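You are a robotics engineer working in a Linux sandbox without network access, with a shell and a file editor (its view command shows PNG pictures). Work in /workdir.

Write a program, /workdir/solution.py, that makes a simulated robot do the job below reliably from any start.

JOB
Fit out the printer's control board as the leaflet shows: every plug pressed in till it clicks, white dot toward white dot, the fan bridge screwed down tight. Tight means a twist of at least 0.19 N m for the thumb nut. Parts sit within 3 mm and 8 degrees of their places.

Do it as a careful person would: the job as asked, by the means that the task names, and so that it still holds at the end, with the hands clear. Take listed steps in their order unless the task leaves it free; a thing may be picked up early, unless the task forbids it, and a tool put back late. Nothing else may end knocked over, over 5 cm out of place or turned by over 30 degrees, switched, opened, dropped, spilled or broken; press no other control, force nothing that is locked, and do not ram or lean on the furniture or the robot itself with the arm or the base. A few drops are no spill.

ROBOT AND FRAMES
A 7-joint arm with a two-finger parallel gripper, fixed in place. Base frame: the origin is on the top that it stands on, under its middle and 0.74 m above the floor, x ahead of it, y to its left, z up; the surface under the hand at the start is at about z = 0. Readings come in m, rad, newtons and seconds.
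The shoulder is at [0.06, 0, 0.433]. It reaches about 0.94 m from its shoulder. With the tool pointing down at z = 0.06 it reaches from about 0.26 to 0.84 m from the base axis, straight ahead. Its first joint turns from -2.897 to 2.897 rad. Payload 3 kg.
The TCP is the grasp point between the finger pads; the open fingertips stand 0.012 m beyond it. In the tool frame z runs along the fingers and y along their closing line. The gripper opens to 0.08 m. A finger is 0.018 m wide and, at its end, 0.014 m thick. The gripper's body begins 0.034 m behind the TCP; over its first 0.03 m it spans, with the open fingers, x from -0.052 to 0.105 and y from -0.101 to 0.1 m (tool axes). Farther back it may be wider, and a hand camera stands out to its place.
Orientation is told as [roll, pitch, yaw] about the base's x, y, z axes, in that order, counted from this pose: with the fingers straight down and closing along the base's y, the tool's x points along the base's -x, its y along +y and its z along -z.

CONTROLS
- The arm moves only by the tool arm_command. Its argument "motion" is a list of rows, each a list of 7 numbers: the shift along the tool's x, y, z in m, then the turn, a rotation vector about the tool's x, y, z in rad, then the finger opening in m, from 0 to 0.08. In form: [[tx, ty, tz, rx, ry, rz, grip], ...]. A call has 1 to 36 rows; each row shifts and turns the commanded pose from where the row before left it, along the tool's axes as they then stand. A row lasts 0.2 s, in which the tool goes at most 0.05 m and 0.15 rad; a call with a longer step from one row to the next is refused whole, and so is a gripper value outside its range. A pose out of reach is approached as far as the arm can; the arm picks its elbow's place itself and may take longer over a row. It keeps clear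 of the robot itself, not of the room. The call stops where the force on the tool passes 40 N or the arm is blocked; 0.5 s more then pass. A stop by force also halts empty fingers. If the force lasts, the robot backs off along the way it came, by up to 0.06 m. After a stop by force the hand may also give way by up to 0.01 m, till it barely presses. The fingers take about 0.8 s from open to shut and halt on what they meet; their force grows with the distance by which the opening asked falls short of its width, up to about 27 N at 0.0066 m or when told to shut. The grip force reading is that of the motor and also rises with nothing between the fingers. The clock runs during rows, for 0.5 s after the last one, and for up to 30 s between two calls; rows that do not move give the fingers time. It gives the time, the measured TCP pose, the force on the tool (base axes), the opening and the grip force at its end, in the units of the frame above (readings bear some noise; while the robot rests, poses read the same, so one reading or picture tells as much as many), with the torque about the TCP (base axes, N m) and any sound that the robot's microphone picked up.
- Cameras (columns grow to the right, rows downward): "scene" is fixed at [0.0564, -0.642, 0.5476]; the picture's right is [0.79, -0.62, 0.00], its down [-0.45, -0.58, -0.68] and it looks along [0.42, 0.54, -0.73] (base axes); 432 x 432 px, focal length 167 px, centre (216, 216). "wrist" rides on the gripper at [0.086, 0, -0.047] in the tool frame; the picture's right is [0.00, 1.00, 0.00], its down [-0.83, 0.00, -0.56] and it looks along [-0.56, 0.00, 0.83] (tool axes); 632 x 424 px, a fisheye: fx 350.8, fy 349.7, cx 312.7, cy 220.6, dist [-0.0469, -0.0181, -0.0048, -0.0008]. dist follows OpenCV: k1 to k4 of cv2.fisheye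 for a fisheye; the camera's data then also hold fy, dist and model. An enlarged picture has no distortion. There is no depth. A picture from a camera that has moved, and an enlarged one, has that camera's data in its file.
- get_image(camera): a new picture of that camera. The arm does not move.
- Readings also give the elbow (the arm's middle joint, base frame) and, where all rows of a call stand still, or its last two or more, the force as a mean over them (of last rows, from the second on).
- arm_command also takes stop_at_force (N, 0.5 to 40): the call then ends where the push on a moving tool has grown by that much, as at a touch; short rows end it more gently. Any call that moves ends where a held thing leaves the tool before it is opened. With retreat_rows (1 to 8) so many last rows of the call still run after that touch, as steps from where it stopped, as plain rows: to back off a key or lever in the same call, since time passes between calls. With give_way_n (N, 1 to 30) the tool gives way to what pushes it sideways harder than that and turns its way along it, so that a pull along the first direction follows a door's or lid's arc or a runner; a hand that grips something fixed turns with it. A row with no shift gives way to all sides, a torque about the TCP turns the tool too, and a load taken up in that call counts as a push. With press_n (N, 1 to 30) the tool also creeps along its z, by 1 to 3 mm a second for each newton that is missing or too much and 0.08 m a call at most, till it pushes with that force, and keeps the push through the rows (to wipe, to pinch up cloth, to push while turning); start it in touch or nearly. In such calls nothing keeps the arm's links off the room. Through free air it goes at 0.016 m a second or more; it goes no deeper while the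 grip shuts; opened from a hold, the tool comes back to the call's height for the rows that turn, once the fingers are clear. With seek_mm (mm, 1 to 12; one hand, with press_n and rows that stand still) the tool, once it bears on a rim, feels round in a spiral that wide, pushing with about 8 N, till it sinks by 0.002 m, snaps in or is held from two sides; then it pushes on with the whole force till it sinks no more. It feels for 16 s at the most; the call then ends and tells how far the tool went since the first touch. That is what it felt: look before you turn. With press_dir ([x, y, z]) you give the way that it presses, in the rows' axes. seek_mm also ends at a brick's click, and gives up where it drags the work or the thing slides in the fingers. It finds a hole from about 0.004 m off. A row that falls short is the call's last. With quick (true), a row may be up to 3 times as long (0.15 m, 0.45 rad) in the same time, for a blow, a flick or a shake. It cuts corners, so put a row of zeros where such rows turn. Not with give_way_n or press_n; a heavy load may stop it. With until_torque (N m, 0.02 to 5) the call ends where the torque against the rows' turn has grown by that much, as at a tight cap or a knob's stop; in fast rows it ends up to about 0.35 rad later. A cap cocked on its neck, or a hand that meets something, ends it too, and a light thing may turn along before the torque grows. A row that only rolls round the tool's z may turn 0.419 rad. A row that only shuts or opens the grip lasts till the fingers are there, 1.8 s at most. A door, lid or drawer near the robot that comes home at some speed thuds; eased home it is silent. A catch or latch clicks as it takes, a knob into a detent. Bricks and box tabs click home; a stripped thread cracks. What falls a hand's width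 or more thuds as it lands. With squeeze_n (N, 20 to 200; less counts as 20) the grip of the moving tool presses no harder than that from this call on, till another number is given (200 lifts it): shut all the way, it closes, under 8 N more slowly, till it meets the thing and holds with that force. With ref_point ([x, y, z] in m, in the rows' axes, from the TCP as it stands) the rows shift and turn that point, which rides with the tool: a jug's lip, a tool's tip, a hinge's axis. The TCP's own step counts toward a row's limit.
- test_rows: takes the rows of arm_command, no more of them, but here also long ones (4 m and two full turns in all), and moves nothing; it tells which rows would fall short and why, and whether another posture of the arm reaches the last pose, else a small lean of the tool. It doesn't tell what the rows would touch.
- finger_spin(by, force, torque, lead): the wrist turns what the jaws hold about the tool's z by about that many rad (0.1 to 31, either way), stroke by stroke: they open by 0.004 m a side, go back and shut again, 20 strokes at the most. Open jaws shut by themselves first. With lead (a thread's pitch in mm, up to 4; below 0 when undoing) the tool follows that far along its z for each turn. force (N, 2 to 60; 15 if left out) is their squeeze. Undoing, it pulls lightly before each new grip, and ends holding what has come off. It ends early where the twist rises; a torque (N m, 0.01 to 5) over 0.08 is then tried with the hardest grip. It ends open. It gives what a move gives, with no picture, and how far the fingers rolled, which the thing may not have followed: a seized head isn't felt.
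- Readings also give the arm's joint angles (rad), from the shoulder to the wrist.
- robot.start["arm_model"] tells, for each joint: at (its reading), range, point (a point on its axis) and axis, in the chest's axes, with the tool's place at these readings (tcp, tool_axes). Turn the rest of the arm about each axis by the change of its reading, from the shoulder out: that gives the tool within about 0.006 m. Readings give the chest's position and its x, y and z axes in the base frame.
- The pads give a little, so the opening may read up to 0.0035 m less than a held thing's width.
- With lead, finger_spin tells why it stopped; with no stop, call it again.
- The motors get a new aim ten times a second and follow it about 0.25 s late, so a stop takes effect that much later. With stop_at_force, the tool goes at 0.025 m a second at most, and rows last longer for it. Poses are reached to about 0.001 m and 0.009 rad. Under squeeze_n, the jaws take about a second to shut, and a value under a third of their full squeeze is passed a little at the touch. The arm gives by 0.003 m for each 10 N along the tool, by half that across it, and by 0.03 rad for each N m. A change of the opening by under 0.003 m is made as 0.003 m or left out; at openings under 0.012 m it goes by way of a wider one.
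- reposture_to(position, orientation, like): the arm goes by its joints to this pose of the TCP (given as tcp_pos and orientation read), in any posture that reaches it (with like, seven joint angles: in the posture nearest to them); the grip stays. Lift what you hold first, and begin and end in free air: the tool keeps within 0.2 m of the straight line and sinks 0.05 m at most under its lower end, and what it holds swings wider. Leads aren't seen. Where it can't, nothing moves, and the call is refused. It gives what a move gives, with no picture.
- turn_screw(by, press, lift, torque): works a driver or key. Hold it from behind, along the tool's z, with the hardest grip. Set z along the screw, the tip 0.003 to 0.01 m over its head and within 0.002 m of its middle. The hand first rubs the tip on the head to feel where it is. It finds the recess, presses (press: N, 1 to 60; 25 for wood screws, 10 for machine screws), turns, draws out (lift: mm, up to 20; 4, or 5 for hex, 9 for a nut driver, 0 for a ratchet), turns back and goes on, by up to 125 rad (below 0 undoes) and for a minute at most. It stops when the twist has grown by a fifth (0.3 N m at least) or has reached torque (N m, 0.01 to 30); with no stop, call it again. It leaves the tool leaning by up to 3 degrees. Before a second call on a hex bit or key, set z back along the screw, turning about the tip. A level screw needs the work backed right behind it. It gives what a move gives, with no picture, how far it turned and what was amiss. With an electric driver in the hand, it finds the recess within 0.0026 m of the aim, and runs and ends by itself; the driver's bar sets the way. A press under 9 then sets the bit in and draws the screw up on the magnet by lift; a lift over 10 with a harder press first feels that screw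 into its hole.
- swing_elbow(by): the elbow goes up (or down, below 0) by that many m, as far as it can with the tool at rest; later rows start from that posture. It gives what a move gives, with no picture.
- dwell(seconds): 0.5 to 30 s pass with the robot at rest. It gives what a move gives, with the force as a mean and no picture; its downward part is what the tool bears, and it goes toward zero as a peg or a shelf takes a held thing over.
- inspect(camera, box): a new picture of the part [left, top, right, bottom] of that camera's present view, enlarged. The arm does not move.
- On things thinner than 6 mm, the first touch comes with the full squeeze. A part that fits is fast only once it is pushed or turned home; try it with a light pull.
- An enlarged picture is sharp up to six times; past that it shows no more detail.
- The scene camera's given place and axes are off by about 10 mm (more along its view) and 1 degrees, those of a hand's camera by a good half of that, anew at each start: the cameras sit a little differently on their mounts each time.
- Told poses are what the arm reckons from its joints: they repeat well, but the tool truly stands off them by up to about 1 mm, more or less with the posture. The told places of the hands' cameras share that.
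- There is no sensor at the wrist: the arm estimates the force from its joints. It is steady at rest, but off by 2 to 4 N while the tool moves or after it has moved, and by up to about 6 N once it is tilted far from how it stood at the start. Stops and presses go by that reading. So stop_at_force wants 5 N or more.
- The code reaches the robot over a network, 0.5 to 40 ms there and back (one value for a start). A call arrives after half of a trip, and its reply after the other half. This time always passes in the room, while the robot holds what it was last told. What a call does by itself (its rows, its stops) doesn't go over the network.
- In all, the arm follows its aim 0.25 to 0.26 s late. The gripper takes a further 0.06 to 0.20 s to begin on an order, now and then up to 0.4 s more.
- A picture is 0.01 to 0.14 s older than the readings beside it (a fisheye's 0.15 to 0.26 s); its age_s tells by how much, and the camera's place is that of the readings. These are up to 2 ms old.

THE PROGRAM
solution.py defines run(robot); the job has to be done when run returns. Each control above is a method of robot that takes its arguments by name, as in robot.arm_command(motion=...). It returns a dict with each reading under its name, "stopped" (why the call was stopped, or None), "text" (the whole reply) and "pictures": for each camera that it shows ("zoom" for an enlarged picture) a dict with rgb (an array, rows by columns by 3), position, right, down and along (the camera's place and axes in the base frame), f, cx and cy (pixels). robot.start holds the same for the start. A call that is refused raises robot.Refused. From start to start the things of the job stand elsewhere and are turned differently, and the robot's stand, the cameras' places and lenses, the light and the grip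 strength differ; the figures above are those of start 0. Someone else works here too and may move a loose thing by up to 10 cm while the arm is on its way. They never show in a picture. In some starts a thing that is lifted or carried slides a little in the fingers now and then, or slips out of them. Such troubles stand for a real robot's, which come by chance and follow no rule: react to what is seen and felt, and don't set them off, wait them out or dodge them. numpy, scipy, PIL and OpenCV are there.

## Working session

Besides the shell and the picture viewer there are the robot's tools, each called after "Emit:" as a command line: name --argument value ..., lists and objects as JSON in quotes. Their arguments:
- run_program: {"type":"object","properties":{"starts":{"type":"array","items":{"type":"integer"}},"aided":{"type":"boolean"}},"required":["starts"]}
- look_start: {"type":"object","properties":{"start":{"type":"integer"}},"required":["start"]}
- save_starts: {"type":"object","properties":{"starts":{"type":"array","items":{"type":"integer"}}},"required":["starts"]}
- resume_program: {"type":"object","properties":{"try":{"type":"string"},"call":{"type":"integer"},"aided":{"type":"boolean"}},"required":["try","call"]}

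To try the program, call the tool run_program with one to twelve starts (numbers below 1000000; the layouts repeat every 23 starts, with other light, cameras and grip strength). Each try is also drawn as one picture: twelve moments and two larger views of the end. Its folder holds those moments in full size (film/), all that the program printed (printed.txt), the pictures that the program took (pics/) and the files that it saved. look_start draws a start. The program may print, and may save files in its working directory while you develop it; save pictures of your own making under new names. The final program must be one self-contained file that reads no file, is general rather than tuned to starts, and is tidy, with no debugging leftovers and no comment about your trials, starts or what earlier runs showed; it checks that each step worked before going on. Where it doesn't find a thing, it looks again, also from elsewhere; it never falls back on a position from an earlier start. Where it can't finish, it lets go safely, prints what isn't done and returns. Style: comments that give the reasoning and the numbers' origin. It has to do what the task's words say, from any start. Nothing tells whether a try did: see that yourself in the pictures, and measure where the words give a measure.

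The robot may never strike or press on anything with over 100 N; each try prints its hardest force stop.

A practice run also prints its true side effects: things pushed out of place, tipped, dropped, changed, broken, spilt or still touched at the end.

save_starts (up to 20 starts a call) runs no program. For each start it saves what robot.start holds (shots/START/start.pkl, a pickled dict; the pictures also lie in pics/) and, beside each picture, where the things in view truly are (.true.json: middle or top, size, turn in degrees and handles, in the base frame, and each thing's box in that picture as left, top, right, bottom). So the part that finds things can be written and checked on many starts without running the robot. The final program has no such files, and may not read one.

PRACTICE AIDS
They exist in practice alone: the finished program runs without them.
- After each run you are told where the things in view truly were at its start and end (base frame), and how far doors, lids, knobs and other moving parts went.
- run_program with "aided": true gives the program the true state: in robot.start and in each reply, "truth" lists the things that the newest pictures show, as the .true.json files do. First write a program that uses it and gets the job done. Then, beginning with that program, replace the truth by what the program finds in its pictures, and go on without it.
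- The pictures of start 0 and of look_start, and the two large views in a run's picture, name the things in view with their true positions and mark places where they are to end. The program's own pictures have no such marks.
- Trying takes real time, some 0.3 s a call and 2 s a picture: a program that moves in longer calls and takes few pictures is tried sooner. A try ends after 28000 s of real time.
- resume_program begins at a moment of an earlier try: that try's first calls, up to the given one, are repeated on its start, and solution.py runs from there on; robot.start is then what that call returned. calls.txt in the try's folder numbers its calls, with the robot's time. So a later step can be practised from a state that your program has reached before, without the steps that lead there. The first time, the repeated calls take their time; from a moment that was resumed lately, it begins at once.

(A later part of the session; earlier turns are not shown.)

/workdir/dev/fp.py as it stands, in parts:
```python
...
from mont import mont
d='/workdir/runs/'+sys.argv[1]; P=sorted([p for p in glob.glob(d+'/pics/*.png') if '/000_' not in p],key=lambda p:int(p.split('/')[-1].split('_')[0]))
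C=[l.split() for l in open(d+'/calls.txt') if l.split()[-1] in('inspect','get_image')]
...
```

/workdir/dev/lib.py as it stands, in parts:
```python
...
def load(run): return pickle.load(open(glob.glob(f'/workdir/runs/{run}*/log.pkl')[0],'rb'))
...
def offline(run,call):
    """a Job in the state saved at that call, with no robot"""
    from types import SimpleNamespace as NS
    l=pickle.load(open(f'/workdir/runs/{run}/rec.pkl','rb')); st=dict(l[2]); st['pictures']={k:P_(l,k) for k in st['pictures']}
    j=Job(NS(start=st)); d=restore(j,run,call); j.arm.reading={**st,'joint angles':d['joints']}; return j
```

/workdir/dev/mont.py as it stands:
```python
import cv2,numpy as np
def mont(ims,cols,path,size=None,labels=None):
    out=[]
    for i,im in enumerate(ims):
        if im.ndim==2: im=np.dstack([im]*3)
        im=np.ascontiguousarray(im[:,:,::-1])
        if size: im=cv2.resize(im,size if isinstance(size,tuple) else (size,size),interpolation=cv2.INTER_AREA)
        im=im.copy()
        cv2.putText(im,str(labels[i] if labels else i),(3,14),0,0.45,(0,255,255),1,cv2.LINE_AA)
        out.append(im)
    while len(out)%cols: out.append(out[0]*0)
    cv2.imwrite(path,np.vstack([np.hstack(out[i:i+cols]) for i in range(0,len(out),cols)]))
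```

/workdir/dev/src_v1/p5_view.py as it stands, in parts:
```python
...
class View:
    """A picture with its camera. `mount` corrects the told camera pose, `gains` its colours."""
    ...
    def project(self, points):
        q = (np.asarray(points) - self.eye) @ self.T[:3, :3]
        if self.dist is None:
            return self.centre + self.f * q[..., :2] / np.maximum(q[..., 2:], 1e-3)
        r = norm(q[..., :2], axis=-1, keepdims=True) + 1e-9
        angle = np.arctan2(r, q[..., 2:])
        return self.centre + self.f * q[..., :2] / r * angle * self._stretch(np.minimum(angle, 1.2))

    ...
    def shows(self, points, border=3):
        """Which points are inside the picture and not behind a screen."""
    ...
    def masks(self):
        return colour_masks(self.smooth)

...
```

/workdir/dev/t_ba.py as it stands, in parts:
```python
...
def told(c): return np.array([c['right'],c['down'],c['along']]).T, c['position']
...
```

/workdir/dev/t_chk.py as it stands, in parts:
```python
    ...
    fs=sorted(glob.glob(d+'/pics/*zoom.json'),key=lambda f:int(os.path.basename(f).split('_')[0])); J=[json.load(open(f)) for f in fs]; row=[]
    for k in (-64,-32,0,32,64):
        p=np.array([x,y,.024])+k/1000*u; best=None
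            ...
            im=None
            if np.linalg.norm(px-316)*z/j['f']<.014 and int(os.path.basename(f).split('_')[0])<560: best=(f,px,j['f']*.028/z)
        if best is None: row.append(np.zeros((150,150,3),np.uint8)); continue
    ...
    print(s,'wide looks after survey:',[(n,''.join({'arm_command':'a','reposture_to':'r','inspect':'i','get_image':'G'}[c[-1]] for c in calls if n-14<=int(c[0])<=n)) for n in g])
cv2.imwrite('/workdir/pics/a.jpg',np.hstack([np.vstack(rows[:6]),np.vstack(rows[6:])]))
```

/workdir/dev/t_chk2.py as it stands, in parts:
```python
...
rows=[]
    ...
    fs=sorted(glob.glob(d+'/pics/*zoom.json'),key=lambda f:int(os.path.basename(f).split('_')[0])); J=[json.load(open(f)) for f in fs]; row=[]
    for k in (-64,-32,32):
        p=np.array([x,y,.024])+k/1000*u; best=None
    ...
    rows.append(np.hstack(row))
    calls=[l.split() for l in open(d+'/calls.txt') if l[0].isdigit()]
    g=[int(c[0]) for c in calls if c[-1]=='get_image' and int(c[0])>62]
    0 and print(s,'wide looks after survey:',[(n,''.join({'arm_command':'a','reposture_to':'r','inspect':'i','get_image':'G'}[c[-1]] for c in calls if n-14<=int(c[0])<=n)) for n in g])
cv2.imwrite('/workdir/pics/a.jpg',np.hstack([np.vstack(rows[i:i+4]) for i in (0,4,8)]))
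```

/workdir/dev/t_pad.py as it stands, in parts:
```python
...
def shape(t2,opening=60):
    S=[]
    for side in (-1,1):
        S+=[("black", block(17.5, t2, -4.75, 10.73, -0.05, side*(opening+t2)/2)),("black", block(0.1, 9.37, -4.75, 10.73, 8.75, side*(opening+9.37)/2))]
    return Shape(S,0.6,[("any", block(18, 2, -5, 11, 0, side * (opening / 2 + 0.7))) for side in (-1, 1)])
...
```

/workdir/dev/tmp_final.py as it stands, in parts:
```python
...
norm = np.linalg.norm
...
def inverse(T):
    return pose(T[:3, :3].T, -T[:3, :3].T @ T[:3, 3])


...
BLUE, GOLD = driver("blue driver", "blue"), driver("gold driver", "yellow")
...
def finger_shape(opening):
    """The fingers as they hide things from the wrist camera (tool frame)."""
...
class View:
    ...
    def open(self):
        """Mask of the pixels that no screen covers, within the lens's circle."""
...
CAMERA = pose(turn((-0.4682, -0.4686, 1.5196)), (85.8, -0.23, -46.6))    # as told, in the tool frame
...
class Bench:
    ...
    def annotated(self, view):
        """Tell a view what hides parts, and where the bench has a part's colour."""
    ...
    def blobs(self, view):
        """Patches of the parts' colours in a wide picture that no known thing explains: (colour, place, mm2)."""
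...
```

View /workdir/pics/b.jpg

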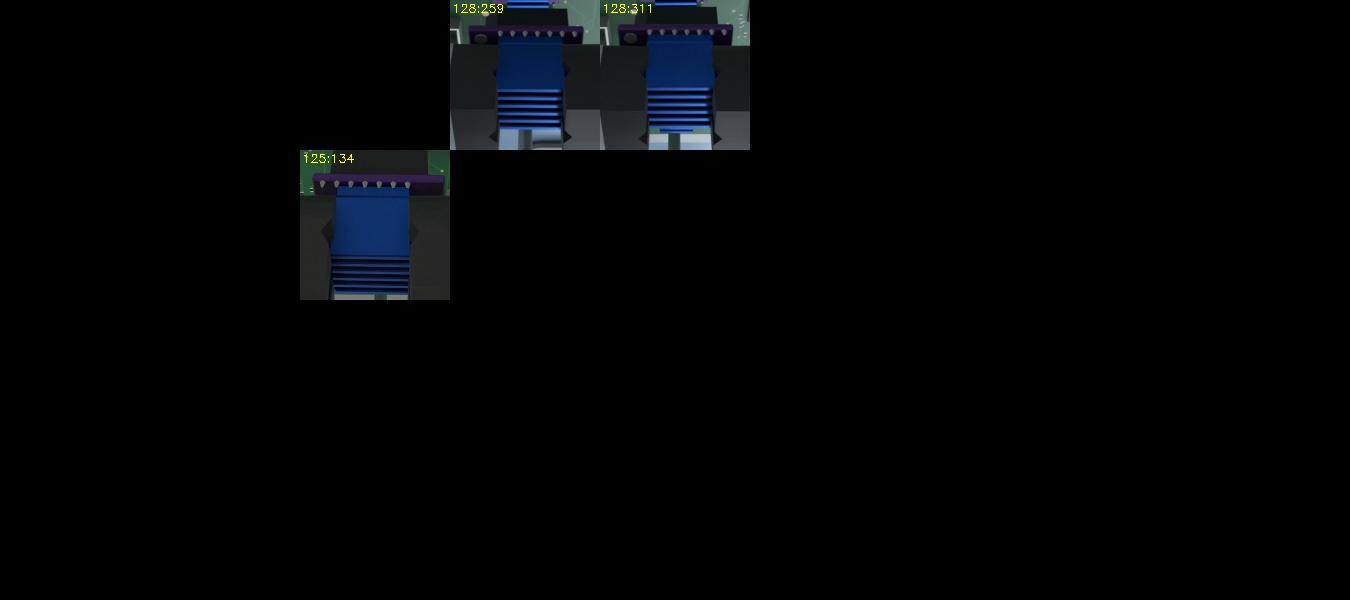

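View /workdir/pics/a.jpg

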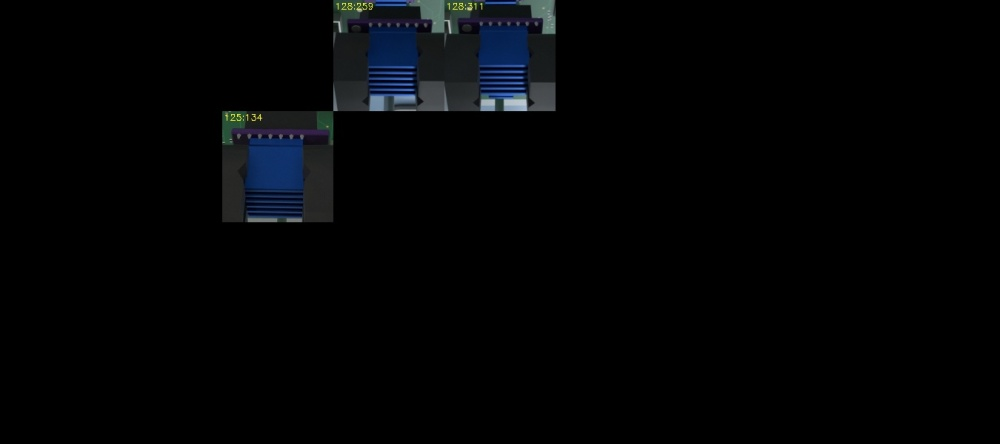

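```bash
cd /workdir; cat runs/046_start124/pics/237_zoom.json; echo; cat runs/046_start124/pics/224_zoom.json; echo; python - <<'E'
import json
j=json.load(open('runs/046_start124/pics/237_zoom.json'))
s=open('dev/t_chk.py').read()
s=s.replace("<.014 and",f"<.010 and abs(j['position'][2]-{j['position'][2]})<.004 and abs(j['f']/{j['f']}-1)<.12 and").replace("for k in (-64,-32,0,32,64)","for k in (-64,-32,32)").replace("    print(s,'wide","    0 and print(s,'wide").replace("np.hstack([np.vstack(rows[:6]),np.vstack(rows[6:])])","np.hstack([np.vstack(rows[i:i+4]) for i in (0,4,8)])")
open('dev/t_chk2.py','w').write(s)
E
python dev/t_chk2.py; cp pics/a.jpg pics/b.jpg; python - <<'E'
import glob,os,cv2,numpy as np
d='/workdir/runs/046_start129'
fs=sorted(glob.glob(d+'/pics/*.png'),key=lambda f:int(os.path.basename(f).split('_')[0])); fs=[f for f in fs if not os.path.basename(f).startswith('000')]
calls=[l.split() for l in open(d+'/calls.txt') if l[0].isdigit()]; pc=[int(c[0]) for c in calls if c[-1] in('inspect','get_image')]
m=dict(zip(pc,fs)); print(len(pc),len(fs))
T=[]
for c in (287,304,305,548,556,557):
    i=cv2.imread(m[c]); i=cv2.resize(i,(int(280*i.shape[1]/i.shape[0]),280),interpolation=cv2.INTER_AREA); cv2.putText(i,str(c),(2,14),0,.5,(0,255,255),1); T.append(i)
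a,b=np.hstack(T[:3]),np.hstack(T[3:]); w=max(a.shape[1],b.shape[1])
cv2.imwrite('/workdir/pics/a.jpg',np.vstack([np.pad(x,((0,0),(0,w-x.shape[1]),(0,0))) for x in (a,b)]))
E
```

```text
{"position": [0.5854, 0.1844, 0.1268], "right": [0.0061, -1.0, 0.0064], "down": [-0.8259, -0.0015, 0.5638], "along": [-0.5637, -0.0087, -0.8259], "f": 1570.0, "cx": 381.8, "cy": 196.2, "age_s": 0.203}
{"position": [0.5855, 0.1832, 0.1389], "right": [0.0055, -1.0, 0.0013], "down": [-0.8292, -0.0039, 0.5589], "along": [-0.5589, -0.0042, -0.8293], "f": 1177.8, "cx": 392.7, "cy": -133.8, "age_s": 0.194}
179 179
```

View /workdir/pics/b.jpg

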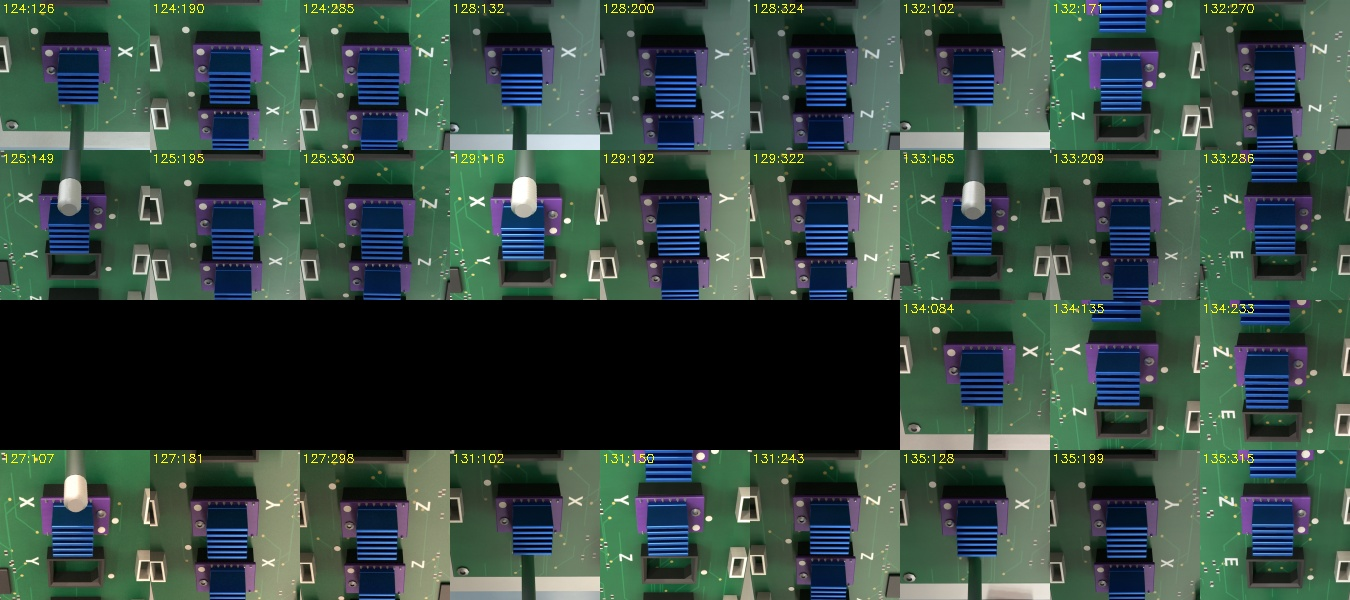

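View /workdir/pics/a.jpg

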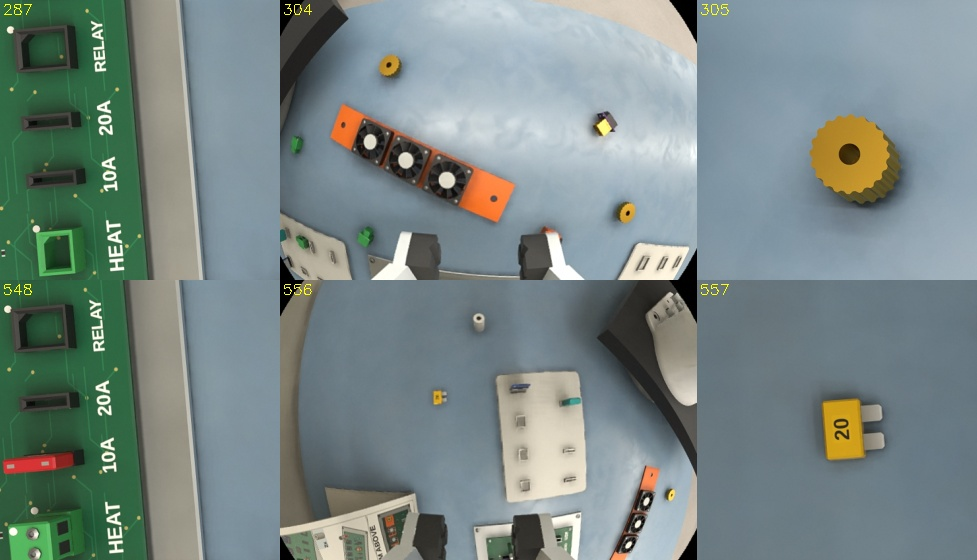

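```bash
cd /workdir/dev; cat ../src/p5_view.py | sed -n 1,75p; cat > t_gl.py <<'E'
from lib import *
import json
d='/workdir/runs/046_start129'
st=sorted(int(f[:-4]) for f in os.listdir('/workdir/runs/038_start106/state'))
j=offline('038_start106',st[0]); b=j.bench
fs=sorted(glob.glob(d+'/pics/*wrist.png'))
p=np.array([398,354,8.]); T=[]
b.parts=[q for q in b.parts if q.kind is not GOLD]
def load(f):
    c=json.load(open(f[:-3]+'json')); c['rgb']=cv2.imread(f)[:,:,::-1]; return c
g=View(load(fs[0])).gains
for f in fs[1:]:
    if int(os.path.basename(f)[:3])>350: break
    v=View(load(f),np.eye(4),g); v.screens=[(finger_shape(60),v.told@inverse(CAMERA))]; b.annotated(v)
    if not v.shows(p[None],5).all(): continue
    px=v.project(p[None])[0].astype(int); x,y=px
    bl=[(c,round(a)) for c,q,a in b.blobs(v) if norm((q-p)[:2])<30]
    sl=np.s_[max(y-14,0):y+14,max(x-14,0):x+14]; s2=np.s_[max(y-30,0):y+30,max(x-30,0):x+30]
    print(os.path.basename(f),px,'dist',round(norm(p-v.eye)),'ratio',round(norm(p-v.eye)/v.eye[2],2),'open',v.open[y,x],bl,{k:int(m[sl].sum()) for k,m in v.masks.items() if m[sl].any()},'table',v.masks['table'][s2].mean().round(2))
    T.append(cv2.resize(np.pad(v.rgb,((30,30),(30,30),(0,0)))[y+10:y+50,x+10:x+50,::-1],(120,120),interpolation=cv2.INTER_NEAREST))
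cv2.imwrite('../pics/a.jpg',np.hstack(T))
E
python t_gl.py
```

```text
# ----------------------------------------------------------------------------------------------
# Pictures, and fitting a shape's edges to them
# ----------------------------------------------------------------------------------------------

class View:
    """A picture with its camera. `mount` corrects the told camera pose, `gains` its colours."""

    def __init__(self, picture, mount=np.eye(4), gains=None):
        self.rgb = np.ascontiguousarray(picture["rgb"], np.uint8)
        u, _, vt = np.linalg.svd(np.array([picture[k] for k in ("right", "down", "along")]).T)
        self.told = pose(u @ vt, 1000 * np.array(picture["position"]))
        self.f = np.array([picture["f"], picture.get("fy", picture["f"])])
        self.centre = np.array([picture["cx"], picture["cy"]])
        self.dist = picture.get("dist")
        self.screens = []           # (shape, pose) of things that may hide what is looked for
        self.backdrop = {}          # for a colour, the mask of where the bench itself has it
        self.gains = white_balance(self.rgb) if gains is None else gains
        burnt = cv2.inRange(self.rgb, (0, 0, 0), (244, 244, 244))[..., None] == 0     # gains would tint these
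        self.smooth = cv2.GaussianBlur(np.where(burnt, self.rgb, self.rgb * self.gains), (0, 0), 0.7)
        self.size = np.array(self.rgb.shape[1::-1])
        self.remount(mount)

    def remount(self, mount):
        self.T = self.told @ mount
        self.eye = self.T[:3, 3]

    def _stretch(self, angle):
        return 1 + sum(k * angle ** (2 * i + 2) for i, k in enumerate(self.dist))

    def project(self, points):
        q = (np.asarray(points) - self.eye) @ self.T[:3, :3]
        if self.dist is None:
            return self.centre + self.f * q[..., :2] / np.maximum(q[..., 2:], 1e-3)
        r = norm(q[..., :2], axis=-1, keepdims=True) + 1e-9
        angle = np.arctan2(r, q[..., 2:])
        return self.centre + self.f * q[..., :2] / r * angle * self._stretch(np.minimum(angle, 1.2))

    def rays(self, pixels):
        q = (np.asarray(pixels, float) - self.centre) / self.f
        depth = np.ones_like(q[..., :1])
        if self.dist is not None:
            angle = r = norm(q, axis=-1, keepdims=True) + 1e-9
            for _ in range(12):
                angle = r / self._stretch(np.minimum(angle, 1.2))
            q, depth = q / r * np.sin(angle), np.cos(angle)
        return unit(np.concatenate([q, depth], -1)) @ self.T[:3, :3].T

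    def on_level(self, pixels, z):
        """Where the rays through these pixels meet the level z."""
        rays = self.rays(pixels)
        return self.eye + rays * (z - self.eye[2]) / np.minimum(rays[..., 2:], -1e-3)

    def shows(self, points, border=3):
        """Which points are inside the picture and not behind a screen."""
        u = self.project(points)
        seen = ((u >= border) & (u < self.size - border)).all(-1)
        for shape, T in self.screens:
            back = inverse(T)
            seen[seen] = ~shape.hides(apply(back, points[seen]), apply(back, self.eye))
        return seen

    def shadow(self, shape, T, grown=0):
        """Mask of the pixels that the shape covers, grown by so many pixels."""
        mask = np.zeros(self.size[::-1], np.uint8)
        for span in shape.spans:
            corners = apply(T, shape.corners[span])
            # Points between the corners too, as the fisheye bends straight edges.
            between = [corners + share * (corners[:, None] - corners) for share in (0.15, 0.3, 0.5)]
            points = np.reshape(between, (-1, 3)) if len(corners) <= 8 else corners
            points = points[(points - self.eye) @ self.T[:3, 2] > 5]
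            if len(points) > 2:
                polygon = cv2.convexHull(self.project(points).round().astype(np.int32))
                cv2.fillConvexPoly(mask, polygon, 1)
                cv2.polylines(mask, [polygon], True, 1, 1 + 2 * grown)
        return mask > 0
003_wrist.png [414  45] dist 517 ratio 1.18 open True [('yellow', 276)] {'yellow': 129, 'orange': 1, 'table': 560, 'black': 12, 'white': 88} table 0.94
023_wrist.png [474 204] dist 494 ratio 1.1 open True [('yellow', 235)] {'purple': 3, 'yellow': 120, 'table': 549, 'black': 61, 'white': 104} table 0.93
052_wrist.png [442  14] dist 439 ratio 1.3 open True [('yellow', 274)] {'purple': 3, 'yellow': 180, 'orange': 4, 'table': 473, 'black': 35, 'white': 115} table 0.88
054_wrist.png [445 240] dist 358 ratio 1.05 open True [('yellow', 244), ('white', 122)] {'purple': 8, 'yellow': 206, 'table': 366, 'black': 38, 'white': 190} table 0.86
057_wrist.png [175 140] dist 370 ratio 1.09 open True [('yellow', 189)] {'purple': 46, 'yellow': 123, 'orange': 4, 'red': 2, 'table': 460, 'black': 105, 'white': 143} table 0.88
059_wrist.png [134   7] dist 489 ratio 1.44 open True [('yellow', 220)] {'purple': 7, 'yellow': 113, 'table': 375, 'black': 45, 'white': 78} table 0.9
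062_wrist.png [586  39] dist 621 ratio 1.83 open True [] {'yellow': 72, 'table': 660, 'black': 16, 'white': 48} table 0.9
324_wrist.png [538 310] dist 440 ratio 1.3 open True [('yellow', 280)] {'yellow': 180, 'orange': 2, 'table': 483, 'black': 28, 'white': 108} table 0.91
326_wrist.png [360 345] dist 359 ratio 1.06 open True [('yellow', 255), ('white', 112)] {'purple': 1, 'yellow': 221, 'orange': 3, 'table': 416, 'black': 57, 'white': 113} table 0.74
331_wrist.png [257 370] dist 370 ratio 1.09 open True [('yellow', 183)] {'purple': 51, 'yellow': 132, 'orange': 2, 'red': 1, 'table': 441, 'black': 118, 'white': 105} table 0.73
340_wrist.png [600 290] dist 527 ratio 1.55 open True [('yellow', 272)] {'purple': 1, 'yellow': 121, 'orange': 3, 'table': 585, 'black': 27, 'white': 66} table 0.94
346_wrist.png [491 183] dist 268 ratio 1.12 open True [('yellow', 265), ('white', 121)] {'purple': 23, 'yellow': 331, 'orange': 2, 'red': 2, 'table': 177, 'black': 75, 'white': 212} table 0.75
```

View /workdir/pics/a.jpg

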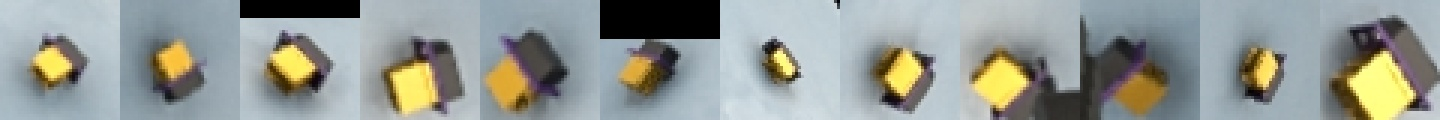

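```bash
cd /workdir; cmp solution.py dev/final_v3.py && echo same
```

```text
same
```

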